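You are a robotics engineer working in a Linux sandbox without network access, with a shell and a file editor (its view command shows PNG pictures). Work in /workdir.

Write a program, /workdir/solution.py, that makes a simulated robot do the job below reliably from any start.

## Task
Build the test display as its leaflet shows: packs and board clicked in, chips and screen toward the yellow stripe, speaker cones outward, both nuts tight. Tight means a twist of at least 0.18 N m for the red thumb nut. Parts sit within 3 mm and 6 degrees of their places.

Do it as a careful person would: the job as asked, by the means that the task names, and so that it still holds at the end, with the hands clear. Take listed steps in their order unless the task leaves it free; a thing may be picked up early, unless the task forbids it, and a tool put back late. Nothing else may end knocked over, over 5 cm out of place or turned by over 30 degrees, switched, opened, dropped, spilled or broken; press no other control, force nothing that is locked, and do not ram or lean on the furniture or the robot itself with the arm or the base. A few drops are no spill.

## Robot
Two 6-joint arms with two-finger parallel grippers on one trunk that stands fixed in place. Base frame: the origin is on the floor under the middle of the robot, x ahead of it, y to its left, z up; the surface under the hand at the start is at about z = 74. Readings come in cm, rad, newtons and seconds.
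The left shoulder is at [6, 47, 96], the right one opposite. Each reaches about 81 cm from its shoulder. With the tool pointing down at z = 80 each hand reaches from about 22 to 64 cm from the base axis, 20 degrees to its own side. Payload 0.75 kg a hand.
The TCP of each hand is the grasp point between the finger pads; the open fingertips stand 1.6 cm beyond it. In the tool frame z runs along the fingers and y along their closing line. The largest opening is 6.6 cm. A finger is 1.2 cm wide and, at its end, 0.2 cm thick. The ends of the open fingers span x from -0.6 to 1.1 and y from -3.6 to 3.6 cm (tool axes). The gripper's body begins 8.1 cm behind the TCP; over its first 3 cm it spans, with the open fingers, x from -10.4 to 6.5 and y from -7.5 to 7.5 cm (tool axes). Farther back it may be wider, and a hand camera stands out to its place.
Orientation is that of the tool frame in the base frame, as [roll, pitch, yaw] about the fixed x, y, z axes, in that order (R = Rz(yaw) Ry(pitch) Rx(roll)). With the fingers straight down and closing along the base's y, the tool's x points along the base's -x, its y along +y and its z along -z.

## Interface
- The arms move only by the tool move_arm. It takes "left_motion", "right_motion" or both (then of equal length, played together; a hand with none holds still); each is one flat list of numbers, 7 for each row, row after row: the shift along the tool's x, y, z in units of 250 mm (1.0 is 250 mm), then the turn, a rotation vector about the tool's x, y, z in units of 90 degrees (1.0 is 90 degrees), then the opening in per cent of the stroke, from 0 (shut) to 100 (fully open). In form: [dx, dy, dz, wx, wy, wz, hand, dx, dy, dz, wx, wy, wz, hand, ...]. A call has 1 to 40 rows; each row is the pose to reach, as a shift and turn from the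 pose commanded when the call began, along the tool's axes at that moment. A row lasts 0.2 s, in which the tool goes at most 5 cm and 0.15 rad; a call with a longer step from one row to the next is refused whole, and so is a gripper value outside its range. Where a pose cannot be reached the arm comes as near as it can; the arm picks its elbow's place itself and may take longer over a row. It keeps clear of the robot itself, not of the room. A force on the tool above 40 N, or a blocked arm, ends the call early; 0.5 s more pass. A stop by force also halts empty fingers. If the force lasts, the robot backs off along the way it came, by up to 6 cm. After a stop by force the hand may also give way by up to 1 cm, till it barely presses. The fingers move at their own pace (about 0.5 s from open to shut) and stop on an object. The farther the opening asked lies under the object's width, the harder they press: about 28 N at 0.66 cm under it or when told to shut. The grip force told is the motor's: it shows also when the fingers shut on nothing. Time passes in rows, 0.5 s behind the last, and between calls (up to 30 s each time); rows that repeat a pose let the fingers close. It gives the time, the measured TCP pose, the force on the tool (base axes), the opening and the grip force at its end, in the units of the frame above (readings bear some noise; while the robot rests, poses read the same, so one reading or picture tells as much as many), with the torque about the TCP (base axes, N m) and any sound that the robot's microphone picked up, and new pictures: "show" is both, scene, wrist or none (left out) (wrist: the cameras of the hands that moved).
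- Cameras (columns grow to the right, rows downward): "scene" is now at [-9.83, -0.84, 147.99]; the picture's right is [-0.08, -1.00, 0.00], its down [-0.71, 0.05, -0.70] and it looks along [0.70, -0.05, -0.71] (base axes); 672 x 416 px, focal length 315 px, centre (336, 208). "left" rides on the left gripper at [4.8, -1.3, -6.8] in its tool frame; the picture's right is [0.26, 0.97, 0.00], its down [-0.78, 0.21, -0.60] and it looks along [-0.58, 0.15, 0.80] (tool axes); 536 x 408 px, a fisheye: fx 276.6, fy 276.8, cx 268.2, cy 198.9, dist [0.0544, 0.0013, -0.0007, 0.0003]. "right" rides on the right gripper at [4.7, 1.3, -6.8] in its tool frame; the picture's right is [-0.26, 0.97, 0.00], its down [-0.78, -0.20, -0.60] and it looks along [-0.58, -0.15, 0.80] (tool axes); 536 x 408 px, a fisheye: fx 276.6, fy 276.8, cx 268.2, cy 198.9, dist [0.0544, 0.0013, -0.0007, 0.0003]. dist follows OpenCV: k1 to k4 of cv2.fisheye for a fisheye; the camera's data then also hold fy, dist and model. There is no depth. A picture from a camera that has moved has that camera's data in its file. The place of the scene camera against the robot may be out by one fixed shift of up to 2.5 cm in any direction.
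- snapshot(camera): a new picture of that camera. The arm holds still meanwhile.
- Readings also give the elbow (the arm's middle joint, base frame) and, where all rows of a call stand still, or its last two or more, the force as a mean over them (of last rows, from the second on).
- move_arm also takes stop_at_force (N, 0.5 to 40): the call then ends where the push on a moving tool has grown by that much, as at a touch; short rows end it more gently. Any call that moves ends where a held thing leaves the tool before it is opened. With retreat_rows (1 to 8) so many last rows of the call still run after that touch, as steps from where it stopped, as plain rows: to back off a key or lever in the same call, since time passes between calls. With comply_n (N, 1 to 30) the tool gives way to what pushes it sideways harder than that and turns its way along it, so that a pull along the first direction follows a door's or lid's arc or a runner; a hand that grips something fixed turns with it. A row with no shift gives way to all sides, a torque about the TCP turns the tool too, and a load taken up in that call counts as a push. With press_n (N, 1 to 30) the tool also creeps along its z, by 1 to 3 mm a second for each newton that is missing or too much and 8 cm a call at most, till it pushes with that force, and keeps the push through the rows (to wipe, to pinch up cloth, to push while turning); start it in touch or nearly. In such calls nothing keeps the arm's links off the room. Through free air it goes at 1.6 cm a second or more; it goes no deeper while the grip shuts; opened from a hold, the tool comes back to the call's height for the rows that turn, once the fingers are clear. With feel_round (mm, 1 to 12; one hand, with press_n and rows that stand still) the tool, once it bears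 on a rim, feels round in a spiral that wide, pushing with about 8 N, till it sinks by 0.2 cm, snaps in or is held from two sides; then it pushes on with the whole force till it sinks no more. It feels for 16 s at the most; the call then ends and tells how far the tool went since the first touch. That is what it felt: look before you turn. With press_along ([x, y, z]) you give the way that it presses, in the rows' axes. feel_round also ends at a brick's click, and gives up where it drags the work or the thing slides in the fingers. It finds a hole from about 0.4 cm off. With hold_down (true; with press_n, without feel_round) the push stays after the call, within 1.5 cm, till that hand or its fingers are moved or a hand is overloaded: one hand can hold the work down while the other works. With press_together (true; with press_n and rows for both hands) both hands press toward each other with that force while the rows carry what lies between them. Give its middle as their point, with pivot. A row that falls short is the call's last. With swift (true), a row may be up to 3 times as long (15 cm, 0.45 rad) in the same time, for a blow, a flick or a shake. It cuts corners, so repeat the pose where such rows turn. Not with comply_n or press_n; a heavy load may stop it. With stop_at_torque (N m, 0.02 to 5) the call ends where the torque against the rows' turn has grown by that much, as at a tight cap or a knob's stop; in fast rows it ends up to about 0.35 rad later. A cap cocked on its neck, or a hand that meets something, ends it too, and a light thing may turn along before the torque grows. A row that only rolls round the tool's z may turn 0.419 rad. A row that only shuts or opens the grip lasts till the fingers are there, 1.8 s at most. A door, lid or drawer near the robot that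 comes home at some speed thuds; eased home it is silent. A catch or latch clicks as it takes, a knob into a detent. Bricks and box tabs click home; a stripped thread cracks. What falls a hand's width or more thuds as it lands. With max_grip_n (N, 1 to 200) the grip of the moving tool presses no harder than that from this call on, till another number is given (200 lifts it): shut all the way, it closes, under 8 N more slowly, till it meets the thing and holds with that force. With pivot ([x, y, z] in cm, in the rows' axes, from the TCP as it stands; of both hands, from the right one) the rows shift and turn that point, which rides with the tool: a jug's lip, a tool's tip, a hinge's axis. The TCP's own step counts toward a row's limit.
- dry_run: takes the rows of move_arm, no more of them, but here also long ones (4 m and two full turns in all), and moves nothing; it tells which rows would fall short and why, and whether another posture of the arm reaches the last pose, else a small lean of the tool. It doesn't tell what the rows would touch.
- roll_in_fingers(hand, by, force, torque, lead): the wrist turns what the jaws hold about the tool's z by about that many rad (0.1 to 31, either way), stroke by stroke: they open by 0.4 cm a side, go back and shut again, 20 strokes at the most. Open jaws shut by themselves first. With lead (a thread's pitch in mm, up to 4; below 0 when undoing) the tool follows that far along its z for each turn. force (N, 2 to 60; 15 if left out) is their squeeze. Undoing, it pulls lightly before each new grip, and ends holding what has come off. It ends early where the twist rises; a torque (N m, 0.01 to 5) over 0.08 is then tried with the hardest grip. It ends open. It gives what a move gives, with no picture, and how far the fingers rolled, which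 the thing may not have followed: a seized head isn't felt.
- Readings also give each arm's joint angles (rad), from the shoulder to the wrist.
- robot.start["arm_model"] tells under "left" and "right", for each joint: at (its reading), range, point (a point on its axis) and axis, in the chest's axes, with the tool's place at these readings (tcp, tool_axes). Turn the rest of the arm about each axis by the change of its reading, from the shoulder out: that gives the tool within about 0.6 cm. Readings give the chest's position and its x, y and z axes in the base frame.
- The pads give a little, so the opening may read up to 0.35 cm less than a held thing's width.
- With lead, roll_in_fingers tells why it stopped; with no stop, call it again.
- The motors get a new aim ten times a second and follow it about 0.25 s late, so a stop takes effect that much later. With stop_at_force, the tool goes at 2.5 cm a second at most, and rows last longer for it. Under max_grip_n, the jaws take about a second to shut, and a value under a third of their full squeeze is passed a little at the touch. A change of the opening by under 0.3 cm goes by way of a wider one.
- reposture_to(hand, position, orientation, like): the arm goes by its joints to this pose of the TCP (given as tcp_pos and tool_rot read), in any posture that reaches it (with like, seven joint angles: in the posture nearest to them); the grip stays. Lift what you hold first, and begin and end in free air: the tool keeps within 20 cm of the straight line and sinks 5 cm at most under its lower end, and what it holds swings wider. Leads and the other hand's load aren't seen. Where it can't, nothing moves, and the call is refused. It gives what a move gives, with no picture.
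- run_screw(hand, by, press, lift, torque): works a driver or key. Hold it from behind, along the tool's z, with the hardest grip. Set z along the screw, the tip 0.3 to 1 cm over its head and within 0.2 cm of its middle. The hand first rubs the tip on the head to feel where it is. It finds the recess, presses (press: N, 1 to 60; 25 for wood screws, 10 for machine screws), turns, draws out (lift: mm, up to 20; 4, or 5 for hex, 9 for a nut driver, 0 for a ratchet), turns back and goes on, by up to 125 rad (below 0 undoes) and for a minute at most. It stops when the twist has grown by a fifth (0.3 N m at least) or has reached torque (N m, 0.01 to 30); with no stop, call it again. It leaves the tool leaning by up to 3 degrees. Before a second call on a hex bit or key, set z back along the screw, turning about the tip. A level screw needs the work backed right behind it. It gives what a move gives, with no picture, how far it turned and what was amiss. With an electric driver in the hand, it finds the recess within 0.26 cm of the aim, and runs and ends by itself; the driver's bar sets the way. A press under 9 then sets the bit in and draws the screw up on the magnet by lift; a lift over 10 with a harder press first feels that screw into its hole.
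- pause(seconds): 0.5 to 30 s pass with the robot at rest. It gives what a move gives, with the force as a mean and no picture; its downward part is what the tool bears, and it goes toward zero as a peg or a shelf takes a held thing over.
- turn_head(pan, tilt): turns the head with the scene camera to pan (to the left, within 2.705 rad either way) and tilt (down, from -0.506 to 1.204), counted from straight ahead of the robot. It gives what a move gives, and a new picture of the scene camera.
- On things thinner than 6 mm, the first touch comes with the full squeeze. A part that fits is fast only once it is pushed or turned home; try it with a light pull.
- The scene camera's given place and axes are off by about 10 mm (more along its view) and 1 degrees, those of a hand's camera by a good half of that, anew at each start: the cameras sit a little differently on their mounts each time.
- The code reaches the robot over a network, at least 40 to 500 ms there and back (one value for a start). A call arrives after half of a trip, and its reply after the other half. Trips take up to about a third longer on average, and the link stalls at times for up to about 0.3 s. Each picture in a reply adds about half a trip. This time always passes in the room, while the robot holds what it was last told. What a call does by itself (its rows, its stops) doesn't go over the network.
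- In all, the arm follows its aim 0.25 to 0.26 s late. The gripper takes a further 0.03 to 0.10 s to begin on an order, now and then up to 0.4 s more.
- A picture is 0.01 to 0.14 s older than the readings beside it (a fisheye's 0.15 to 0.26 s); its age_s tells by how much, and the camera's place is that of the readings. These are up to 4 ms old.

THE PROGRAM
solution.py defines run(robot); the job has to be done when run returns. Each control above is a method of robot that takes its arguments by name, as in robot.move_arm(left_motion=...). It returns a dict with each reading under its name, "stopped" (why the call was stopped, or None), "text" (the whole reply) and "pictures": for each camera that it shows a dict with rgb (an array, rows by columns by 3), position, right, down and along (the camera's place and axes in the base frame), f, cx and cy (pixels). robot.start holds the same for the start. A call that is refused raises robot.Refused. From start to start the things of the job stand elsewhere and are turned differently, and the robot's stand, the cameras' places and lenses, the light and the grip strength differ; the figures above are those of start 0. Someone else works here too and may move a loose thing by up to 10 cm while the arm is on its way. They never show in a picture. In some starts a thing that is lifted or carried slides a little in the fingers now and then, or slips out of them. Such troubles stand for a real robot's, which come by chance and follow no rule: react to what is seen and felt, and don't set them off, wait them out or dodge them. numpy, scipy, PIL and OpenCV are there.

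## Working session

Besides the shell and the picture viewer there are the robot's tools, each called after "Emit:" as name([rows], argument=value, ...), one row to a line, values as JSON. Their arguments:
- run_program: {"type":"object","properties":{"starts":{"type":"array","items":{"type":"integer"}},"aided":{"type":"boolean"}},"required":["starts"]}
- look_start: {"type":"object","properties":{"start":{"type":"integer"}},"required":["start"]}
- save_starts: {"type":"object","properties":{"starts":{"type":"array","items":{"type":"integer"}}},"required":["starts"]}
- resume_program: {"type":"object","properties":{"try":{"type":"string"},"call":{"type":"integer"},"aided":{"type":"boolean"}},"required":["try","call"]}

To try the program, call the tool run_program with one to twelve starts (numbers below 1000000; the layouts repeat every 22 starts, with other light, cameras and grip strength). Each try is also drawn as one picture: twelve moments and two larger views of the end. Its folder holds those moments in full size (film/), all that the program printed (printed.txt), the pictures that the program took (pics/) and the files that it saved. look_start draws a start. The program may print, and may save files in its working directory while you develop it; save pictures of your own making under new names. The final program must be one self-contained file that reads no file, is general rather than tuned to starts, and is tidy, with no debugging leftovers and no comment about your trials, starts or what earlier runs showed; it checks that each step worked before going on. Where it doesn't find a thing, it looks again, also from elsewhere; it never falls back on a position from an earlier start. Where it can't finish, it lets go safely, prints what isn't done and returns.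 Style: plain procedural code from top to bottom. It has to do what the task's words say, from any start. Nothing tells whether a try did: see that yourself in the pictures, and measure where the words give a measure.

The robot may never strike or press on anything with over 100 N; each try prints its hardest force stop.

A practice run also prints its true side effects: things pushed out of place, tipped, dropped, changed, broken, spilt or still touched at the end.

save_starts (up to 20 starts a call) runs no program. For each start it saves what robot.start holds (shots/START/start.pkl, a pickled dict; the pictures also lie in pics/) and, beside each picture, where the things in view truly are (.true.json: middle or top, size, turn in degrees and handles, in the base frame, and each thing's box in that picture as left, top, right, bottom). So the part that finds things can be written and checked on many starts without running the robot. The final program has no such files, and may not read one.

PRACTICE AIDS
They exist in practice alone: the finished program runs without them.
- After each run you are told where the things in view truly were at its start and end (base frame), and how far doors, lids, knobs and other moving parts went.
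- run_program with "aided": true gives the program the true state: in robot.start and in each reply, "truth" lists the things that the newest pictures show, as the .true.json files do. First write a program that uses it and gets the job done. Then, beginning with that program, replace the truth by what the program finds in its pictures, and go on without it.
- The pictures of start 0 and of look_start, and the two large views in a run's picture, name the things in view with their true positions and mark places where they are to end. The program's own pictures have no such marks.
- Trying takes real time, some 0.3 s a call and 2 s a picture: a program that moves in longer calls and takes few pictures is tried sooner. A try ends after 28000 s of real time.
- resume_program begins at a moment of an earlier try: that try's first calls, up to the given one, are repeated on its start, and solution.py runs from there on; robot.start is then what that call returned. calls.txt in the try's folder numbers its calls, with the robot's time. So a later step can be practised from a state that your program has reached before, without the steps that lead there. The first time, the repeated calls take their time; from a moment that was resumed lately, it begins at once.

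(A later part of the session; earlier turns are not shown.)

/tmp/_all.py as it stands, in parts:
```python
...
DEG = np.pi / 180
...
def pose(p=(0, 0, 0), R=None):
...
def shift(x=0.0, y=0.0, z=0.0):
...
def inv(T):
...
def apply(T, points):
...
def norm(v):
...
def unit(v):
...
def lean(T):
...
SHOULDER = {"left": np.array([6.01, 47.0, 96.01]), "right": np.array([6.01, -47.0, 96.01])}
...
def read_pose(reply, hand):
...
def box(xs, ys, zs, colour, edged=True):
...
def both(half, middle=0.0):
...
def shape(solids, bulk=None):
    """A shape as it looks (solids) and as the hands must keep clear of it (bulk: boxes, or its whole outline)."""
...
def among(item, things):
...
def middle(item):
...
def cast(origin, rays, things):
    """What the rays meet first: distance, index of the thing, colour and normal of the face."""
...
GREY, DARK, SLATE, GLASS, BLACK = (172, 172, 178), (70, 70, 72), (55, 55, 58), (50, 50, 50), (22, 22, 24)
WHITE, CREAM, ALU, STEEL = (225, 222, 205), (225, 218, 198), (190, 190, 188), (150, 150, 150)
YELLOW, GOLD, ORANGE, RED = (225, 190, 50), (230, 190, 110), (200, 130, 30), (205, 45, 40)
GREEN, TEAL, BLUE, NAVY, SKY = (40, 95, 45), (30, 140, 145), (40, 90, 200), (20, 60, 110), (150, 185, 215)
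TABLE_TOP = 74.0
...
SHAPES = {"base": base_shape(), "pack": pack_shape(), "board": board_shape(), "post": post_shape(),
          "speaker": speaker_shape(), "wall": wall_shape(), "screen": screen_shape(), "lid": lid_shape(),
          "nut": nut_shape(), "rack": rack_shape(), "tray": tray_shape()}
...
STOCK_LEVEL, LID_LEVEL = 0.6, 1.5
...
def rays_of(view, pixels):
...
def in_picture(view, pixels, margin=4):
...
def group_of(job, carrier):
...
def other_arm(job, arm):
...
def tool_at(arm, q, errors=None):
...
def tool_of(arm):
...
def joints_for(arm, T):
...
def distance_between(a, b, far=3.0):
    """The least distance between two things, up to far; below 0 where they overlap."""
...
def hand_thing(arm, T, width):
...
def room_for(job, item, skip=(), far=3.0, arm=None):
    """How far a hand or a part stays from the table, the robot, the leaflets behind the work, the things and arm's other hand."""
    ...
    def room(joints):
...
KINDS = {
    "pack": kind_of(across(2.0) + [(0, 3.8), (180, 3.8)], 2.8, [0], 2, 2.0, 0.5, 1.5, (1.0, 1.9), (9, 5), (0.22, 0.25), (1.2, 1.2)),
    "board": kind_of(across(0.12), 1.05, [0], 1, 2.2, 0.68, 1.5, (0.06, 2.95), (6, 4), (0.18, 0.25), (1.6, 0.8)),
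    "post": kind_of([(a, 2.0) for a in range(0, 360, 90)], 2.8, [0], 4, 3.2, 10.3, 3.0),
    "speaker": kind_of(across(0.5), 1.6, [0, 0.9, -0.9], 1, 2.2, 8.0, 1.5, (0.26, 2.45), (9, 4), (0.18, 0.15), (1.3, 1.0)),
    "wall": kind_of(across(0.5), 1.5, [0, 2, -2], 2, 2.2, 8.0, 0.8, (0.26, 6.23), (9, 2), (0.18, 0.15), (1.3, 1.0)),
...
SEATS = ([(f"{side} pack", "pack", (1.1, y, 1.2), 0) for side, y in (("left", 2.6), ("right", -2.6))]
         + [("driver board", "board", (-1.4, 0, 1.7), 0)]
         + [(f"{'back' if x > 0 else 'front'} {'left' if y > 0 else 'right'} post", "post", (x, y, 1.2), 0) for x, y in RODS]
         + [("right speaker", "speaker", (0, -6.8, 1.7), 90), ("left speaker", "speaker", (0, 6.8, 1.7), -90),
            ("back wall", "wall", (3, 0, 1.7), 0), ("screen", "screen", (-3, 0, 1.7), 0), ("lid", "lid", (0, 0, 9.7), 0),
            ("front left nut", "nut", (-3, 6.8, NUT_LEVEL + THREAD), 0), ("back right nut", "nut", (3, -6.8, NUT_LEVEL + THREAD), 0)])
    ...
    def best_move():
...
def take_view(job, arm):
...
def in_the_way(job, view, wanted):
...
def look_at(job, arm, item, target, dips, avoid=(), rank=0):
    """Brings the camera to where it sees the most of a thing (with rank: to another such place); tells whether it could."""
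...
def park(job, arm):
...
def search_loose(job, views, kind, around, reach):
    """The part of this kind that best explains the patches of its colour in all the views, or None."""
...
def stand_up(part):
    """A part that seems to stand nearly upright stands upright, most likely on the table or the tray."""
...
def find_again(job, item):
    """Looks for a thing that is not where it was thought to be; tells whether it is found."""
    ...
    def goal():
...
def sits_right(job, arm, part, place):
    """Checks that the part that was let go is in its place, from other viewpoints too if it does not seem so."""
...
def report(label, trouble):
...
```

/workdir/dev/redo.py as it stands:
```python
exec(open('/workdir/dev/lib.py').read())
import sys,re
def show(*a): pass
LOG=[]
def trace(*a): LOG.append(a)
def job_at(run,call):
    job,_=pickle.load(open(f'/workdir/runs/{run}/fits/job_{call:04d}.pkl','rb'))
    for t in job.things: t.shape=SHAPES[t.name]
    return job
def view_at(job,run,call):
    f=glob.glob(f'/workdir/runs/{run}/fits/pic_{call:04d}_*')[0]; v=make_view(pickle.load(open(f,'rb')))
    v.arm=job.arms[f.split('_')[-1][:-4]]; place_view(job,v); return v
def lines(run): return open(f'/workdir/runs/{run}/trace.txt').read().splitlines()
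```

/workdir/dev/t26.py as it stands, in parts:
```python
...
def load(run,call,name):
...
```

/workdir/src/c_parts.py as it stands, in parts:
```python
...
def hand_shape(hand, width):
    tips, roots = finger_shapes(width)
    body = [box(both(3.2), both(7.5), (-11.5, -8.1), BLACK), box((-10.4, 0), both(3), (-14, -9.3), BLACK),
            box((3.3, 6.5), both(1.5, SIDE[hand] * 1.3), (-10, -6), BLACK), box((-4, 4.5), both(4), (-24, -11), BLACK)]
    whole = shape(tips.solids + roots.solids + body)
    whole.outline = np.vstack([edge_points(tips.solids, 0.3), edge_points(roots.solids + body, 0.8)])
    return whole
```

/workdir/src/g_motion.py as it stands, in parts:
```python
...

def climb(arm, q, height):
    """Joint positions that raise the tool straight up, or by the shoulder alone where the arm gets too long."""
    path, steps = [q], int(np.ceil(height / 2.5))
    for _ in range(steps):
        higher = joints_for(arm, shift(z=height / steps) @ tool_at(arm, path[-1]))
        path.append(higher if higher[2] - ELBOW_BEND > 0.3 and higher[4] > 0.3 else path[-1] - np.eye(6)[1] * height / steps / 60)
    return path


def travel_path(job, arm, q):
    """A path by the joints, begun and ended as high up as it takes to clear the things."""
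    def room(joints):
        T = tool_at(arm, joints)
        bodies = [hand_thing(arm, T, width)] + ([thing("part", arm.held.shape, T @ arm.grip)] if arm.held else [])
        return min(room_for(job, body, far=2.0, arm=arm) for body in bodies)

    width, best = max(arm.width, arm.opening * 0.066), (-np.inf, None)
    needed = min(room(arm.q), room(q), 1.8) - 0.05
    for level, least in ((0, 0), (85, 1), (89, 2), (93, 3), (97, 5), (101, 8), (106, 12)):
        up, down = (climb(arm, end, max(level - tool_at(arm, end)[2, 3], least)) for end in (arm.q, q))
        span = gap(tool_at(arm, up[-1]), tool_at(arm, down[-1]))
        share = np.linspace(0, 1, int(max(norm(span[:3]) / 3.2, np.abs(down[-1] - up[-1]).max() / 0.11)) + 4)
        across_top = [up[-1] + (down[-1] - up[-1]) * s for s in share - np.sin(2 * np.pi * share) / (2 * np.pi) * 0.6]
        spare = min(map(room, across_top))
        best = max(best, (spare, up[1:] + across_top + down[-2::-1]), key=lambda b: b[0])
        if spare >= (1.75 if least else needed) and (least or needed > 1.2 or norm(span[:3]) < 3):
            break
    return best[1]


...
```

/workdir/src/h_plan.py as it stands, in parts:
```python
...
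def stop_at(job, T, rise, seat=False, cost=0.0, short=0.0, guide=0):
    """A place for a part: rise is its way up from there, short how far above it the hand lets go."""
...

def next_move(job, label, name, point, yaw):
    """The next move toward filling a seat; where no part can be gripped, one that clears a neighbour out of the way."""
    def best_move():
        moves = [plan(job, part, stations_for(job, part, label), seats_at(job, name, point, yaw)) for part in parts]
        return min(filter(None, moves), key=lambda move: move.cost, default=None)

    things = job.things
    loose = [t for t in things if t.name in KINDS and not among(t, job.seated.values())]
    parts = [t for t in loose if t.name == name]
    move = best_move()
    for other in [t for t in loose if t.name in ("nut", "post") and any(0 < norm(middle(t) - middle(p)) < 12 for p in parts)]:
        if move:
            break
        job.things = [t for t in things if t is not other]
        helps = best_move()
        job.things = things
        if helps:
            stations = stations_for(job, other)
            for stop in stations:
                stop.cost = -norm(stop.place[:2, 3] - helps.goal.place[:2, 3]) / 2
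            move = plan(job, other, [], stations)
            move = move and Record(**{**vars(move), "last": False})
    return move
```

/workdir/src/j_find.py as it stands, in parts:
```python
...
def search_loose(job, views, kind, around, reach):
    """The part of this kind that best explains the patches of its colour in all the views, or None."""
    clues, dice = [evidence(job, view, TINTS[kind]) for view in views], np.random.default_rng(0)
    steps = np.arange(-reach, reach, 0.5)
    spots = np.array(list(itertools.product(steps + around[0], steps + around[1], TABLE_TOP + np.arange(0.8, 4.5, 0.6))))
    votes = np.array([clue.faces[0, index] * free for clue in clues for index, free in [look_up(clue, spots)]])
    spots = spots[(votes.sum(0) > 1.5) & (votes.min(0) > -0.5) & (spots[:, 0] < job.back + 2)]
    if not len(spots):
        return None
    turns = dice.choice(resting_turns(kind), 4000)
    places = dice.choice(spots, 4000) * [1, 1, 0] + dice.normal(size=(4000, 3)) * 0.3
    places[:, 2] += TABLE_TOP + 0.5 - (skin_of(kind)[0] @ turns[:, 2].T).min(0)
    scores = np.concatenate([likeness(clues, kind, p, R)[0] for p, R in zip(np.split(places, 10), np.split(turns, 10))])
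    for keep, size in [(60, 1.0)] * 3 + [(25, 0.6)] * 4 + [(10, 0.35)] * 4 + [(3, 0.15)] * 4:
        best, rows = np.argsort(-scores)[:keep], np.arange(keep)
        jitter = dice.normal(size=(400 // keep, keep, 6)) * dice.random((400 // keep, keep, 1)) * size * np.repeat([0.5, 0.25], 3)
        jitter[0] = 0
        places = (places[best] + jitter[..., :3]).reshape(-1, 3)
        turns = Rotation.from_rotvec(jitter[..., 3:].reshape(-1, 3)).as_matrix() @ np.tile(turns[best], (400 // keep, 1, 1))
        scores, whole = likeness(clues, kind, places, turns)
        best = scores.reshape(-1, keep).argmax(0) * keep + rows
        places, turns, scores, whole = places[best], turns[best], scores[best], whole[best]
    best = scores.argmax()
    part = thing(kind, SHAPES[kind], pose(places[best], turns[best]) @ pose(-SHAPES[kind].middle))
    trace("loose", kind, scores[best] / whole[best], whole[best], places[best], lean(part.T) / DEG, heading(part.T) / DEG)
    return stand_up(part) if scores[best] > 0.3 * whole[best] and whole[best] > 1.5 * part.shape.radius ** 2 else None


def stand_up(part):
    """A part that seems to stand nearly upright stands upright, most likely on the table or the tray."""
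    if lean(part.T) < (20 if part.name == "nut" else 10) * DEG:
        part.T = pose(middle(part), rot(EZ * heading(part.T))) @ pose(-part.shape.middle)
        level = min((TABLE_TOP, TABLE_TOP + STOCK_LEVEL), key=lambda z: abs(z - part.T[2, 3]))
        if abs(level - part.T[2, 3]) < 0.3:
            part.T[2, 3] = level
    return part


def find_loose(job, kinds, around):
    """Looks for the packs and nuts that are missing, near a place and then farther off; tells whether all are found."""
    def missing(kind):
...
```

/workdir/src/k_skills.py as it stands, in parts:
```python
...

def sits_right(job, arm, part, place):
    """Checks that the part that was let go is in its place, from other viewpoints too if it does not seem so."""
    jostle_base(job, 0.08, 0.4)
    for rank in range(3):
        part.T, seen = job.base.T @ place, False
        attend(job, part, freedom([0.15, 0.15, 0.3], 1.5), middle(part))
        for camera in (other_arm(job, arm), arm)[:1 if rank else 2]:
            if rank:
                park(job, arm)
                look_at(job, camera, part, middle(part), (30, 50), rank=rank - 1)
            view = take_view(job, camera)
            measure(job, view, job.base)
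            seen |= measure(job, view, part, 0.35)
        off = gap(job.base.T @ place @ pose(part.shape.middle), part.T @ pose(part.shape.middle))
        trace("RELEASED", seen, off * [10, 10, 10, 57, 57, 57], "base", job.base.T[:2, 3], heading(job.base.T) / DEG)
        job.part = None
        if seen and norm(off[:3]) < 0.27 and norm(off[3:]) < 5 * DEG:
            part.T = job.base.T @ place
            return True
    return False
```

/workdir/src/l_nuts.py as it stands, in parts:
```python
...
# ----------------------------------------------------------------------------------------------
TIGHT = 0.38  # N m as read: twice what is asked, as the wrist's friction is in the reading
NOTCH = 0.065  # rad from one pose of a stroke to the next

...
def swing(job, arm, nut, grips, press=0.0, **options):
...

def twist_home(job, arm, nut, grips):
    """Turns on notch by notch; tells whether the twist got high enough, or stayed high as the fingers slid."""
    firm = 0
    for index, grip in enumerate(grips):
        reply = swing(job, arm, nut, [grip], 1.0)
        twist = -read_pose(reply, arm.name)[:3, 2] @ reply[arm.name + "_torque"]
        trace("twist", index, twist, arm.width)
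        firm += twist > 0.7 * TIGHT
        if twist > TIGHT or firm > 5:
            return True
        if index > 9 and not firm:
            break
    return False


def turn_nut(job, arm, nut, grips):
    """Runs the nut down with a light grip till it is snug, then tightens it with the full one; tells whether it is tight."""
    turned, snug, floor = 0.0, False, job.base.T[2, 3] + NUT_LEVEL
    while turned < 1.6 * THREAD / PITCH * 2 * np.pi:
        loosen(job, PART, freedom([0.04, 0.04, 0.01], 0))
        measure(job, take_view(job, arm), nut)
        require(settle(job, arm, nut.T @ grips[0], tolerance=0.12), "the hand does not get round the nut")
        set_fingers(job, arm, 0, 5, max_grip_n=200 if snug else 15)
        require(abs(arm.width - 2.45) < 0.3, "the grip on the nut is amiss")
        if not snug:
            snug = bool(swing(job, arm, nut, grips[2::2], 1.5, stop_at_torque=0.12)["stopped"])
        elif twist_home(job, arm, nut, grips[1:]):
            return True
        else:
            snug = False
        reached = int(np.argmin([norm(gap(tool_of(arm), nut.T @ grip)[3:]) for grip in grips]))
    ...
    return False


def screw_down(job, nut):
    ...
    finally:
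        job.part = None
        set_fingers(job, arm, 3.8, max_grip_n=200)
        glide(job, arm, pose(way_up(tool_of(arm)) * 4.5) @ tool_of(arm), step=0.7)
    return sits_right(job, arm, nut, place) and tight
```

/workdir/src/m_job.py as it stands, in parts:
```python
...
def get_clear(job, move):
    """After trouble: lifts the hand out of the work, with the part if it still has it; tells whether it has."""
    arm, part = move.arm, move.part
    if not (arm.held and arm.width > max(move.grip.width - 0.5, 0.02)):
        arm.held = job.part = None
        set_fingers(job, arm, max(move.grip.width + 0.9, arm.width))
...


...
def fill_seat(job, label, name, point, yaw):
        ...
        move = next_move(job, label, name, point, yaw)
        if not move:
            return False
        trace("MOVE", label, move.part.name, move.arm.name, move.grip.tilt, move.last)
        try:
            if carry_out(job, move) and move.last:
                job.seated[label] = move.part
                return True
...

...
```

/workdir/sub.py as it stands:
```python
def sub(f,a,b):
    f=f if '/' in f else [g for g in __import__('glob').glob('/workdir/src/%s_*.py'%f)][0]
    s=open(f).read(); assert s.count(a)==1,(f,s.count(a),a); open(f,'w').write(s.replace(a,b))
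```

View /workdir/v/m.png

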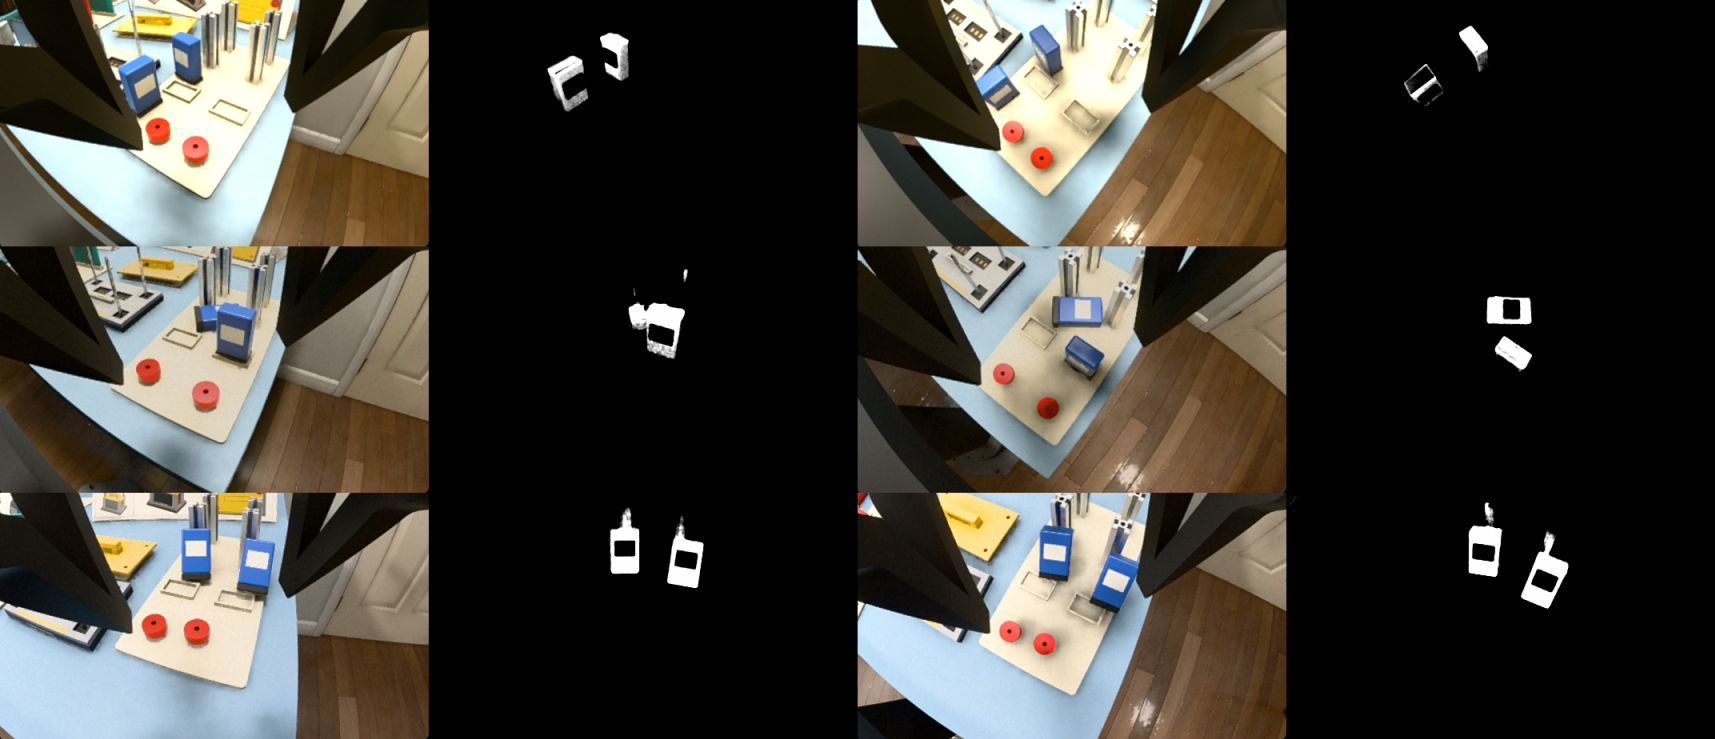

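```bash
cd /workdir && cat > /tmp/t5.py <<'EOF'
exec(open('/workdir/dev/redo.py').read())
import os
D=[]
for d in sorted(glob.glob('runs/01[37]_start*')):
    run=d[5:]
    st=sorted(glob.glob(d+'/state_*'))
    if not st: continue
    job0,n0=pickle.load(open(st[0],'rb'))
    for t in job0.things: t.shape=SHAPES[t.name]
    calls=sorted(int(f.split('_')[-2]) for f in glob.glob(d+'/fits/pic_*') if 'scene' not in f)
    calls=[c for c in calls if 28<c<=n0][:8]
    for n in calls:
        try: job=job_at(run,n)
        except: continue
        v=view_at(job,run,n); job.things=job0.things
        h,w=v.rgb.shape[:2]; px=np.stack(np.meshgrid(np.arange(0.5,w,2),np.arange(0.5,h,2)),-1).reshape(-1,2)
        items=in_the_way(job,v,[])
        depth,owner,known,_=cast(v.T[:3,3],rays_of(v,px),items)
        P=v.T[:3,3]+rays_of(v,px)*depth[:,None]
        L=v.light[::2,::2].reshape(-1,3)
        def mask(c,k=5,extra=True): return cv2.erode(np.uint8(((known==c).all(1)&in_picture(v,px,4)&extra).reshape(h//2,-1)),np.ones((k,k))).ravel()>0
        near=np.linalg.norm(P[:,:2]-job.base.T[:2,3],axis=1)<13.5
        D.append(dict(run=run,n=n,blue=L[mask(BLUE,3)],red=L[mask(RED,3,np.isin(owner,[i for i,t in enumerate(items) if t.name=='nut']))],table=L[mask(SKY,5,near)],cream=L[mask(CREAM,5)]))
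pickle.dump(D,open('/tmp/tints.pkl','wb'))
def f(L): r,g,b=L.T; return np.minimum(b-2.1*g+1.1*r,b-r)/(b+.02)
def fr(L): r,g,b=L.T; return np.minimum(r-3*g+2*b,r-b)/(r+.03)
for d in D:
    if len(d['blue'])<30 or len(d['cream'])<30: continue
    c=d['cream']; ok=c[c.max(1)<.93]; m=np.median(ok/ok[:,1:2],0) if len(ok)>20 else np.full(3,np.nan)
    t=d['table']; ok2=t[t.max(1)<.93]; m2=np.median(ok2/ok2[:,1:2],0) if len(ok2)>20 else np.full(3,np.nan)
    print(d['run'][4:],d['n'],'cream',m[[0,2]].round(2),round(len(ok)/len(c),1),'table',m2[[0,2]].round(2),round(len(ok2)/max(len(t),1),1),'blue',np.percentile(f(d['blue']),[15,50]).round(2),'table',np.percentile(f(t),[50,97]).round(2) if len(t) else '', 'red',np.percentile(fr(d['red']),[15,50]).round(2) if len(d['red']) else '')
EOF
python3 /tmp/t5.py | awk 'NR%2==0'
```

```text
start22 32 cream [1.09 0.85] 0.2 table [0.68 1.42] 1.0 blue [0.43 0.47] table [0.05 0.08] red [0.8  0.82]
start22 36 cream [1.09 0.85] 0.8 table [0.68 1.42] 1.0 blue [0.45 0.49] table [0.04 0.07] red [0.79 0.85]
start23 32 cream [1.16 0.74] 1.0 table [0.72 1.23] 1.0 blue [0.35 0.41] table [-0.06 -0.03] red [0.82 0.86]
start23 36 cream [1.17 0.73] 0.7 table [0.73 1.22] 1.0 blue [0.37 0.42] table [-0.06 -0.03] red [0.81 0.85]
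start25 32 cream [1.08 0.72] 0.7 table [0.67 1.17] 1.0 blue [0.24 0.36] table [-0.16 -0.15] red [0.76 0.78]
start25 36 cream [1.09 0.69] 0.4 table [0.68 1.14] 1.0 blue [0.15 0.35] table [-0.17 -0.15] red [0.78 0.82]
start26 32 cream [1.02 0.83] 1.0 table [0.66 1.27] 1.0 blue [0.27 0.36] table [-0.08 -0.06] red [0.65 0.67]
start26 36 cream [1.03 0.76] 0.1 table [0.64 1.3 ] 0.1 blue [0.24 0.33] table [-0.11 -0.07] red [0.79 0.83]
start33 32 cream [1.13 0.73] 0.1 table [0.7  1.26] 0.6 blue [0.26 0.41] table [-0.06 -0.04] red [0.81 0.84]
start33 36 cream [1.13 0.74] 0.1 table [0.71 1.25] 0.7 blue [0.37 0.42] table [-0.06 -0.04] red [0.78 0.82]
start35 32 cream [1.16 0.64] 0.1 table [0.77 1.08] 0.5 blue [0.16 0.25] table [-0.24  0.23] red [0.81 0.83]
start35 36 cream [1.09 0.7 ] 0.0 table [0.78 1.06] 0.0 blue [0.01 0.18] table [-0.15 -0.06] red [0.71 0.73]
start35 40 cream [1.11 0.71] 0.0 table [0.91 0.89] 0.1 blue [0.03 0.18] table [-0.05  0.  ] red [0.76 0.79]
start35 44 cream [1.07 0.73] 0.1 table [0.77 1.08] 0.1 blue [0.06 0.23] table [-0.2  -0.14] red [0.76 0.78]
start36 32 cream [1.06 0.78] 1.0 table [0.67 1.25] 1.0 blue [0.34 0.4 ] table [-0.08 -0.07] red [0.77 0.81]
start36 36 cream [1.07 0.77] 1.0 table [0.67 1.25] 1.0 blue [0.33 0.44] table [-0.08 -0.07] red [0.75 0.79]
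start38 32 cream [0.99 0.85] 1.0 table [0.64 1.33] 1.0 blue [0.33 0.42] table [-0.05 -0.03] red [0.78 0.82]
start38 36 cream [1.   0.83] 1.0 table [0.65 1.33] 1.0 blue [0.29 0.4 ] table [-0.04 -0.03] red [0.7  0.74]
start27 32 cream [1.06 0.8 ] 1.0 table [0.69 1.25] 1.0 blue [0.32 0.41] table [-0.07 -0.05] red [0.74 0.81]
start27 36 cream [1.07 0.79] 1.0 table [0.69 1.26] 1.0 blue [0.3  0.37] table [-0.06 -0.04] red [0.73 0.79]
start28 32 cream [1.05 0.73] 0.1 table [0.67 1.25] 0.3 blue [0.33 0.41] table [-0.16 -0.08] red [0.78 0.82]
start28 36 cream [1.03 0.76] 0.0 table [0.66 1.26] 0.1 blue [0.27 0.35] table [-0.2  -0.08] red [0.72 0.78]
start29 32 cream [1.04 0.73] 0.1 table [0.65 1.25] 0.3 blue [0.26 0.34] table [-0.13 -0.07] red [0.8  0.81]
start29 36 cream [1.04 0.76] 0.1 table [0.65 1.27] 0.2 blue [0.3  0.39] table [-0.12 -0.07] red [0.8  0.83]
start30 32 cream [0.99 0.77] 0.2 table [0.63 1.3 ] 0.4 blue [0.29 0.38] table [-0.24 -0.06] red [0.76 0.8 ]
start30 36 cream [0.97 0.81] 1.0 table [0.6  1.32] 1.0 blue [0.3  0.38] table [-0.09 -0.05] red [0.7  0.77]
start31 32 cream [1.16 0.58] 0.1 table [0.77 1.05] 0.5 blue [0.18 0.25] table [-0.21 -0.17] red [0.61 0.74]
start31 36 cream [1.15 0.6 ] 0.0 table [0.77 1.05] 0.2 blue [0.12 0.24] table [-0.2  -0.17] red [0.81 0.84]
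start31 40 cream [1.14 0.59] 0.1 table [0.78 1.04] 0.1 blue [0.15 0.26] table [-0.15 -0.1 ] red [0.76 0.79]
start31 44 cream [1.12 0.64] 0.0 table [0.78 1.04] 0.1 blue [0.09 0.22] table [-0.06 -0.01] red [0.69 0.74]
start32 32 cream [1.05 0.81] 1.0 table [0.66 1.32] 1.0 blue [0.35 0.45] table [-0.03 -0.01] red [0.82 0.84]
start32 36 cream [1.07 0.78] 0.1 table [0.67 1.3 ] 0.6 blue [0.32 0.41] table [-0.05 -0.03] red [0.82 0.85]
start34 32 cream [0.93 0.83] 1.0 table [0.54 1.43] 1.0 blue [0.33 0.47] table [-0.05 -0.03] red [0.71 0.72]
start34 36 cream [0.93 0.83] 1.0 table [0.56 1.42] 1.0 blue [0.34 0.44] table [-0.04 -0.03] red [0.73 0.75]
start37 32 cream [1.12 0.78] 1.0 table [0.75 1.13] 1.0 blue [0.23 0.34] table [-0.13 -0.09] red [0.69 0.72]
start37 36 cream [1.13 0.76] 1.0 table [0.75 1.14] 1.0 blue [0.22 0.36] table [-0.12 -0.09] red [0.76 0.79]
start39 32 cream [1.14 0.79] 0.9 table [0.74 1.26] 0.9 blue [0.45 0.47] table [-0.02  0.  ] red [0.8  0.83]
start39 36 cream [1.09 0.76] 0.1 table [0.74 1.24] 0.6 blue [0.35 0.43] table [-0.04 -0.  ] red [0.78 0.81]
start40 32 cream [1.16 0.68] 0.2 table [0.72 1.15] 1.0 blue [0.37 0.43] table [-0.13 -0.11] red [0.82 0.85]
start40 36 cream [1.17 0.67] 0.4 table [0.72 1.16] 1.0 blue [0.33 0.41] table [-0.13 -0.11] red [0.8  0.83]
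start42 32 cream [1.07 0.7 ] 0.2 table [0.67 1.17] 1.0 blue [0.36 0.41] table [-0.16 -0.14] red [0.78 0.82]
start42 36 cream [1.07 0.7 ] 0.6 table [0.67 1.18] 1.0 blue [0.31 0.37] table [-0.15 -0.13] red [0.77 0.81]
```

```bash
cd /workdir && cat > /tmp/e2.py <<'EOF'
from sub import sub
sub('j','''def tint_map(view, colour):
    """From -1 to 1 for each pixel: how surely it is of the packs' blue or the nuts' red, glare or not."""
    r, g, b = np.moveaxis(view.light, 2, 0)
''','''def without_cast(light):
    """Takes the camera's colour cast out of a picture by the table's pale blue."""
    r, g, b = np.moveaxis(light, 2, 0)
    table = light[(b > 1.15 * r) & (b < 1.8 * g) & (b < 0.93) & (g < 0.93) & (g > 0.12)]
    return light * TABLE_TINT / np.median(table / table[:, 1:2], 0) if len(table) > 500 else light


def tint_map(view, colour):
    """From -1 to 1 for each pixel: how surely it is of the packs' blue or the nuts' red, glare or not."""
    r, g, b = np.moveaxis(without_cast(view.light), 2, 0)
''')
sub('j','''TINTS = {"pack": BLUE, "nut": RED}
''','''TINTS = {"pack": BLUE, "nut": RED}
TABLE_TINT = np.float32([0.69, 1.0, 1.34])
''')
EOF
python3 -c "exec(open('/tmp/e2.py').read())"; cat > dev/t40.py <<'EOF'
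exec(open('/workdir/dev/redo.py').read())
for d in sorted(glob.glob('runs/01[37]_start*')) if len(sys.argv)<2 else ['runs/'+a for a in sys.argv[1:]]:
    run=d[5:]; L=lines(run)
    n=int([l for l in L if ' loose ' in l][0].split()[0])
    views=[view_at(job_at(run,c),run,c) for c in range(n-6,n+1,2) if glob.glob(f'{d}/fits/pic_{c:04d}*')]
    job=job_at(run,n); out=[]
    for kind in ('pack','nut'):
        for k in range(3):
            del LOG[:]; part=search_loose(job,views,kind,np.r_[middle(job.tray)[:2],75],18)
            out.append('%.2f/%d'%LOG[-1][2:4]+('' if part else 'x') if LOG else '-')
            if not part: break
            job.things.append(part); out[-1]+='(%.1f %d)'%(middle(part)[2],lean(part.T)/DEG)
    print(run,len(views),*out,flush=True)
EOF
time python3 dev/t40.py
```

```text
013_start22 4 0.75/66(77.9 0) 0.68/68(77.9 0) - 1.07/23(75.3 0) 0.99/14(75.3 0) -
013_start23 4 0.67/73(77.9 0) 0.68/70(77.9 0) - 1.07/23(75.3 0) 1.06/23(75.3 0) -
013_start25 4 0.66/86(75.4 94) 0.53/70(77.9 0) - 1.10/23(75.3 0) 1.05/23(75.3 0) -
013_start26 4 0.68/71(77.9 0) 0.56/74(77.9 0) - 1.09/20(75.3 0) 1.06/18(75.3 0) -
013_start33 4 0.63/73(77.9 0) 0.61/70(77.9 0) - 1.06/23(75.3 0) 1.05/20(75.3 0) -
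013_start35 4 0.48/98(76.0 74) 0.67/70(77.9 0) -0.37/45x 1.00/23(75.3 0) 1.02/19(75.3 0) -
013_start36 4 0.79/102(77.7 41) 0.70/70(77.9 0) - 1.05/22(75.3 0) 1.05/22(75.3 0) -
013_start38 4 0.57/80(77.9 0) 0.57/76(78.3 0) - 1.07/23(75.3 0) 1.06/23(75.3 0) -
017_start27 4 0.65/73(77.9 0) 0.59/75(77.9 0) - 1.05/23(75.3 0) 0.85/18(75.3 46) -
017_start28 4 0.61/76(77.9 0) 0.59/69(77.9 0) - 1.04/23(75.3 0) 0.99/23(75.3 0) -
017_start29 4 0.73/103(75.4 92) 0.67/79(77.9 0) - 1.07/23(75.3 0) 1.05/23(75.3 0) -
017_start30 4 0.74/65(77.9 0) 0.61/66(77.9 0) - 1.09/21(75.3 0) 0.95/20(75.4 26) -
017_start31 4 0.61/74(77.9 0) 0.61/80(77.9 0) - 1.00/23(75.3 0) 0.99/23(75.3 0) -
017_start32 4 0.67/72(77.9 0) 0.70/50(77.9 0) - 1.05/22(75.3 0) 1.08/17(75.3 0) -
017_start34 4 0.72/101(75.5 89) 0.68/70(77.9 0) - 0.95/21(75.1 46) 1.04/19(75.3 0) -
017_start37 4 0.57/101(75.5 91) 0.51/66(77.9 0) - 1.04/23(75.3 0) 1.05/23(75.3 0) -
017_start39 4 0.82/104(77.5 49) 0.78/104(77.7 38) - 1.08/23(75.3 0) 1.06/23(75.3 0) -
017_start40 4 0.70/97(76.3 75) 0.65/60(77.9 0) - 1.06/23(75.3 0) 1.10/19(75.3 0) -
017_start42 4 0.69/71(77.9 0) 0.72/56(77.9 0) - 1.05/23(75.3 0) 1.01/16(75.3 0) -
real	4m58.990s
user	4m52.777s
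sys	0m0.721s
```

```bash
cd /workdir && cat dev/t21.py; cat dev/fake.py | head -70
```

```text
exec(open('/workdir/dev/lib.py').read())
sh=open('/workdir/dev/shim.py').read(); exec(sh[sh.index('NAMES ='):].replace('def seed','import json\ndef seed'))
LOG=[]
def trace(*a): LOG.append(a)
def fake_job(s,sign=1):
    st,tr=shot(s); job=make_job(Record(start=st)); job.things=seed(s); get=lambda n:[t for t in job.things if t.name==n]
    job.base=get('base')[0]; job.back=job.base.T[0,3]+22
    for t in job.things:
        if t.tilt>10:
            m=middle(t); t.T=pose(m,t.T[:3,:3]@rot(EY*t.tilt*DEG*sign))@pose(-t.shape.middle)
            alt=thing(t.name,t.shape,pose(m,rot(EZ*heading(t.T))@rot(-EY*t.tilt*DEG*sign))@pose(-t.shape.middle))
            if t.name=='pack' and t.tilt<60 and alt.T[0,2]>t.T[0,2]: t.T=alt.T
    b=job.base.T[:3,3]; job.spots=[np.array([b[0]-10.6,b[1]+y,74]) for y in(-12,-8,-4,0,4,8,12)]+[np.array([b[0]-8.8,b[1]+y,74]) for y in(-4,0,4)]; job.tray=get('tray')[0]
    return job
if __name__=='__main__':
  for a in sys.argv[1:]:
    s=abs(int(a)); job=fake_job(s,-1 if a[0]=='-' else 1); t0=time.time(); out=[]
    for label,name,point,yaw in SEATS:
        o=name[:4]+' '
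        for k in range(6):
            m=next_move(job,label,name,point,yaw)
            if not m: o+='NONE!!'; t=([t for t in job.things if t.name==name and not among(t,job.seated.values())]+[thing(name,SHAPES[name],np.eye(4))])[0]; t.T=job.base.T@pose(point,rot(EZ*yaw*DEG)); break
            t=m.part; g=m.grip; t.T=job.base.T@m.goal.place; t.home=job.base if m.goal.seat else None
            o+='%s%s%d%s%s%s%s'%('' if t.name==name else '['+t.name+']',m.arm.name[0].upper(),g.tilt,'w' if g.width>3 else '','+%.1f'%g.cost if g.cost>.3 else '','s%.1f'%m.goal.short if m.goal.short else '','g' if m.goal.guide else '')
            if m.last: o+='(%.0f)'%(m.cost-4); break
            o+='>'
        out.append(o); job.seated[label]=t
    print(a,'|'.join(out),'%.0fs'%(time.time()-t0),flush=True)
"""kinematic dry run: fake.py layouts..."""
__name__='x'; exec(open('/workdir/dev/t21.py').read())
def show(*a): pass
def checkpoint(*a): pass
def Corner(*a): pass
def trailing(q,play): return np.zeros(6)
STIFFNESS=STIFFNESS*1e4
G=Record(job=None,move=None,rows=0,calls=0,pics=0,worst={})
def measure(job,view,item,least=0): return True
def take_view(job,arm):
    G.pics+=1; view=Record(**vars(arm.lens),arm=arm); place_view(job,view)
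    return view
_take=take
def take(job,move): G.move=move; return _take(job,move)
def fake_robot(job):
    T={h:forward(h,a.q)[0] for h,a in job.arms.items()}; W={h:6.59 for h in HANDS}
    def reply():
        r=dict(stopped=None,text='heard: snap')
        for h in HANDS:
            r[h+'_tcp_pos']=T[h][:3,3]; r[h+'_tool_rot']=Rotation.from_matrix(T[h][:3,:3]).as_euler('xyz'); r[h+'_gripper_width']=W[h]; r[h+'_ft_force']=np.zeros(3); r[h+'_torque']=np.zeros(3)
        return r
    def move_arm(**kw):
        G.calls+=1
        for h in HANDS:
            if h+'_motion' in kw:
                rows=np.reshape(kw[h+'_motion'],(-1,7)); assert len(rows)<=40; T0=T[h]; arm=job.arms[h]; G.rows+=len(rows)
                for k,r in enumerate(rows):
                    N=T0@pose(r[:3]*25,rot(r[3:6]*np.pi/2)); g=gap(T[h],N); assert norm(g[:3])<=5 and norm(g[3:])<=.15,g; assert 0<=r[6]<=100
                    T[h]=forward(h,inverse(h,N))[0]; W[h]=r[6]*.066 if r[6] else G.move.grip.width-.08
                    if norm(gap(T[h],N)[:3])>.05: note('reach',-norm(gap(T[h],N)[:3]))
                    if k%2==0 and norm(g[:3])>.75:
                        H=hand_thing(arm,T[h],W[h]); v=room_for(job,H,[G.move.part] if G.move else [],arm=arm); note('hand',v,job,H,arm,k,len(rows))
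                        if arm.held and norm(g[:2])>.7: note('part',room_for(job,thing('part',arm.held.shape,T[h]@arm.grip),arm=arm))
        return reply()
    return Record(move_arm=move_arm,roll_in_fingers=lambda **k:reply(),pause=lambda **k:reply())
def note(k,v,job=None,H=None,arm=None,*more):
    import inspect as I
    if v<G.worst.get(k,(9,))[0]: G.worst[k]=(round(float(v),2),G.move and G.move.part.name,[f.function for f in I.stack()[4:7]],job and (min((round(distance_between(H,t),2),t.name) for t in job.things+[hand_thing(other_arm(job,arm),tool_of(other_arm(job,arm)),6.6)]),arm.name,H.T[:3,3],more))
for a in sys.argv[1:]:
    job=fake_job(abs(int(a)),-1 if a[0]=='-' else 1); job.robot=fake_robot(job); G.rows=G.calls=G.pics=0; G.worst={}; G.move=None; t0=time.time(); LOG.clear()
    for arm in job.arms.values(): park(job,arm)
    G.worst={}
    del SEATS[12:]; build(job)
    print(a,len(job.seated),'calls',G.calls,'pics',G.pics,'sim %.0f'%(G.rows*.2+G.calls*.8+G.pics*.5),'cpu %.0f'%(time.time()-t0),G.worst,[l for l in LOG if l[0]=='TROUBLE'],flush=True)
```

```bash
cd /workdir && cat > /tmp/e3.py <<'EOF'
from sub import sub
sub('c','box(both(3.2), both(7.5), (-11.5, -8.1), BLACK)','box(both(3.2), both(7.5), (-11.5, -7.2), BLACK)')
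sub('g','''def climb(arm, q, height):
    """Joint positions that raise the tool straight up, or by the shoulder alone where the arm gets too long."""
    path, steps = [q], int(np.ceil(height / 2.5))
''','''def way_out(job, arm, q):
    """Joint positions that draw an empty hand back toward its shoulder till it could rise past the other hand."""
    other, T, path = other_arm(job, arm), tool_at(arm, q), [q]
    beside, back = hand_thing(other, tool_of(other), other.width), pose(unit((SHOULDER[arm.name] - T[:3, 3]) * [1, 1, 0]) * 2.5)
    while len(path) < 6 and any(distance_between(hand_thing(arm, shift(z=z) @ T, 6.6), beside) < 2.5 for z in range(0, 17, 4)):
        T = back @ T
        if arm.held or room_for(job, hand_thing(arm, T, 6.6)) < 2:
            break
        path.append(joints_for(arm, T))
    return path


def climb(arm, path, height):
    """Goes on from joint positions by raising the tool straight up, or by the shoulder alone where the arm gets too long."""
    path, steps = list(path), int(np.ceil(height / 2.5))
''')
sub('g','''    needed = min(room(arm.q), room(q), 1.8) - 0.05
''','''    needed, ends = min(room(arm.q), room(q), 1.8) - 0.05, [way_out(job, arm, end) for end in (arm.q, q)]
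''')
sub('g','''(climb(arm, end, max(level - tool_at(arm, end)[2, 3], least)) for end in (arm.q, q))''','''(climb(arm, end, max(level - tool_at(arm, end[0])[2, 3], least)) for end in ends)''')
sub('k','''        for camera in (other_arm(job, arm), arm)[:1 if rank else 2]:
            if rank:
                park(job, arm)
                look_at(job, camera, part, middle(part), (30, 50), rank=rank - 1)
            view = take_view(job, camera)
''','''        if rank:
            look_at(job, arm, part, middle(part), (30, 50), rank=rank - 1)
        for camera in [other_arm(job, arm)] * (watched and not rank) + [arm]:
            view = take_view(job, camera)
''')
sub('k','''def sits_right(job, arm, part, place):''','''def sits_right(job, arm, part, place, watched=True):''')
sub('k','''        job.part = None
        if seen and norm(off[:3]) < 0.27''','''        job.part = None
        park(job, other_arm(job, arm))
        if seen and norm(off[:3]) < 0.29''')
sub('l','sits_right(job, arm, nut, place) and tight','sits_right(job, arm, nut, place, False) and tight')
sub('l','''TIGHT = 0.38  # N m as read: twice what is asked, as the wrist's friction is in the reading
''','''TIGHT, AMPLE = 0.26, 0.38  # N m as read, which takes in the wrist's friction
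''')
s=open('src/l_nuts.py').read(); a=s.index('def twist_home'); b=s.index('def turn_nut')
s=s[:a]+'''def twist_home(job, arm, nut, grips):
    """Turns on notch by notch, at most till the fingers have slid over a corner of the nut; tells whether it is tight."""
    twists = []
    for grip in grips[:17]:
        reply = swing(job, arm, nut, [grip], 1.0)
        twists.append(-read_pose(reply, arm.name)[:3, 2] @ reply[arm.name + "_torque"])
        trace("twist", len(twists), twists[-1], arm.width)
        if twists[-1] > AMPLE:
            return True
    return sorted(twists)[-2] > TIGHT


'''+s[b:]
open('src/l_nuts.py','w').write(s)
sub('m','''    arm, part = move.arm, move.part
    if not (arm.held and''','''    arm, part = move.arm, move.part
    park(job, other_arm(job, arm))
    if not (arm.held and''')
sub('j','''    return stand_up(part) if scores''','''    return set_to_rest(job, part) if scores''')
sub('j','''def stand_up(part):
    """A part that seems to stand nearly upright stands upright, most likely on the table or the tray."""
''','''def set_to_rest(job, part):
    """A part that seems nearly upright stands upright, most likely on the table or the tray, and none is sunk into them."""
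''')
sub('j','''            part.T[2, 3] = level
    return part
''','''            part.T[2, 3] = level
    points = apply(part.T, np.vstack([s.points for s in part.shape.solids]))
    over_tray = (np.abs(apply(inv(job.tray.T), points)) < job.tray.shape.high - 0.6)[:, :2].all(1)
    part.T[2, 3] += max((TABLE_TOP + STOCK_LEVEL * over_tray - points[:, 2]).max(), 0)
    return part
''')
sub('h','''    things = job.things
    loose = [t for t in things if t.name in KINDS and not among(t, job.seated.values())]
    parts = [t for t in loose if t.name == name]
    move = best_move()
    for other in [t for t in loose if t.name in ("nut", "post") and any(0 < norm(middle(t) - middle(p)) < 12 for p in parts)]:''','''    things, parts = job.things, unused(job, name)
    move = best_move()
    for other in [t for t in unused(job, "post") + unused(job, "nut") if any(0 < norm(middle(t) - middle(p)) < 12 for p in parts)]:''')
sub('h','''def next_move(job''','''def unused(job, name):
    return [t for t in job.things if t.name == name and not among(t, job.seated.values())]


def next_move(job''')
sub('m','''        if not move:
            return False
        trace("MOVE"''','''        if not move:
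            report(label, f"no way to take a {name}")
            for part in unused(job, name):
                find_again(job, part)
            continue
        trace("MOVE"''')
EOF
python3 -c "exec(open('/tmp/e3.py').read())"; cat > dev/t41.py <<'EOF'
# nut plans from the real 'lid' checkpoints
exec(open('/workdir/dev/redo.py').read())
for d in sorted(glob.glob('runs/01[37]_start*')):
    L=[l for l in lines(d[5:]) if 'CHECKPOINT lid' in l]
    if not L: continue
    job,_=pickle.load(open(f'{d}/state_{int(L[0].split()[0]):04d}.pkl','rb'))
    for t in job.things: t.shape=SHAPES[t.name]
    for t in unused(job,'nut'): set_to_rest(job,t)
    o=''
    for label,name,point,yaw in SEATS[12:]:
        for k in range(4):
            m=next_move(job,label,name,point,yaw)
            if not m: o+='NONE'; break
            m.part.T=job.base.T@m.goal.place; o+=' %s%d'%(m.arm.name[0],m.grip.tilt)
            h=hand_thing(m.arm,m.part.T@m.grip.T,3.2)
            if m.last: o+='(%.1f)|'%m.cost; job.seated[label]=m.part; break
            o+='%s r%.1f c%.1f>'%(m.goal.place[:3,3].round(0),min(distance_between(h,t) for t in job.things if t is not m.part),m.cost)
    print(d[5:],job.base.T[:2,3].round(0),o,flush=True)
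EOF
python3 dev/t41.py
```

```text
013_start25 [ 41. -10.]  r0(4.2)| r0(4.5)|
013_start33 [37. -5.]  r0(4.8)| r0(4.4)|
013_start35 [37. -4.]  r0(4.8)| r0(4.2)|
013_start36 [36.  7.]  r0[-11. -12.   0.] r2.8 c8.5> l0(4.2)| r0(5.0)|
013_start38 [46. -9.]  r0(6.1)| r0(4.2)|
017_start27 [41. -0.]  r0[-11.  -4.   0.] r0.4 c9.5> l0(4.2)| r-21[  5. -23.   1.] r0.6 c13.1> r0(4.3)|
017_start28 [42.  6.]  r0[-11.  -8.   0.] r0.6 c8.2> l0(4.2)| r-7(14.2)|
017_start29 [42.  0.]  r0[-11.  -4.   0.] r0.6 c9.0> l0(4.5)| r0(5.5)|
017_start30 [41.  1.]  r14[-11.  -4.   0.] r2.2 c9.1> l0(4.4)| r0(4.2)|
017_start31 [37. -4.]  r0(4.9)| r0(4.6)|
017_start32 [47. -3.]  r7[-11.   4.   0.] r0.6 c11.1> l0(6.8)| r0(4.8)|
017_start34 [36.  1.]  l0(5.3)| r-35[  6. -20.   1.] r0.6 c11.1> r0(4.0)|
017_start37 [41. -0.]  r0[-11.  -4.   0.] r0.6 c8.8> l0(4.3)| r0(4.6)|
017_start39 [ 41. -10.]  r0(4.3)| r0(4.8)|
017_start40 [ 35. -15.]  r0(4.6)| r0(5.0)|
017_start42 [41. -5.]  r0(7.7)| r0(4.1)|
```

```bash
cd /workdir && python3 - <<'EOF'
from sub import sub
sub('c','box(both(3.2), both(7.5), (-11.5, -7.2), BLACK)','box(both(3.2), both(7.5), (-11.5, -8.1), BLACK)')
sub('h','''    hand.T = shift(z=np.clip(0.7 - over, 0, 0.4)) @ hand.T
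    room = min(room_for(job, hand, [part], 0.7), over + 0.3 * (over > 0.1))
    return np.inf if room < 0.08 else ((0.7 - room) / 0.25) ** 2
''','''    aloof = min([2.2] + [distance_between(hand, t, 2.2) for t in group_of(job, job.base) if t is not part and not stop.seat])
    hand.T = shift(z=np.clip(0.7 - over, 0, 0.4)) @ hand.T
    room = min(room_for(job, hand, [part], 0.7), over + 0.3 * (over > 0.1))
    return np.inf if room < 0.08 else ((0.7 - room) / 0.25) ** 2 + ((2.2 - aloof) / 0.35) ** 2
''')
sub('h','''    start = stop_at(job, part.T, kind.drop + 2.5 if part.home is job.base else kind.draw)''','''    start = stop_at(job, part.T, kind.drop + 2.5 if part.home is job.base else kind.draw)''')
EOF
grep -n "start" src/h_plan.py src/k_skills.py src/m_job.py | grep -v "def \|starts"; python3 dev/t41.py
```

```text
src/h_plan.py:164:    return next(fitting, move.start)
src/h_plan.py:170:    start = stop_at(job, part.T, kind.drop + 2.5 if part.home is job.base else kind.draw)
src/h_plan.py:171:    stops, options = [start, *stations, *goals], list(itertools.product(job.arms.values(), grips))
src/h_plan.py:172:    table = np.array([np.concatenate([effort(job, arm, part, stop, grips, stop is start) for arm in job.arms.values()])
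src/h_plan.py:173:                      + (stop.cost if stop is start or is_free(job, part, stop) else np.inf) for stop in stops])
src/h_plan.py:189:    return Record(part=part, arm=arm, grip=grip, start=start, goal=stops[route[0][2]], last=len(route) == 1, cost=cost)
src/k_skills.py:57:    glide(job, arm, shift(z=move.start.rise + 0.3) @ tool_of(arm), step=0.6)
src/m_job.py:52:        if stop is move.start and move.home and kind.foot is not None:
src/m_job.py:64:    part.T, part.home = job.base.T @ stop.place, move.home if stop is move.start else None
013_start25 [ 41. -10.]  r0(4.2)| r0(4.5)|
013_start33 [37. -5.]  r0(4.9)| r0(4.4)|
013_start35 [37. -4.]  r0(4.8)| r0(13.3)|
013_start36 [36.  7.]  r0[-11. -12.   0.] r2.8 c18.9> l0(14.7)| r0(5.0)|
013_start38 [46. -9.]  r0(6.1)| r0(4.2)|
017_start27 [41. -0.]  r28[-11.  -4.   0.] r3.0 c37.6> l21[-11.  12.   0.] r0.7 c14.1> l0(4.8)| r0(4.5)|
017_start28 [42.  6.]  r0[-11.  -8.   0.] r1.0 c27.3> l0(11.0)| r-7(17.0)|
017_start29 [42.  0.]  r14[-11.   4.   0.] r1.7 c43.0> l21[-11.   8.   0.] r2.2 c24.2> l0(18.0)| r0(4.6)|
017_start30 [41.  1.]  r0[-11.  -4.   0.] r0.5 c55.5> l0(26.8)| r0(7.8)|
017_start31 [37. -4.]  r0(5.2)| r0(4.6)|
017_start32 [47. -3.]  r21[-11.   8.   0.] r2.5 c25.1> l0(19.1)| r0(4.8)|
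017_start34 [36.  1.]  r-35[  6. -24.   1.] r0.6 c21.3> l0(30.1)| r0(4.3)|
017_start37 [41. -0.]  r0[-11.  -4.   0.] r0.6 c56.3> l0(26.6)| r0(4.7)|
017_start39 [ 41. -10.]  r0(4.5)| r14[ 10. -15.   1.] r0.3 c13.0> r0(4.0)|
017_start40 [ 35. -15.]  r0(5.0)| r0(5.4)|
017_start42 [41. -5.]  r0(7.7)| r0(4.1)|
```

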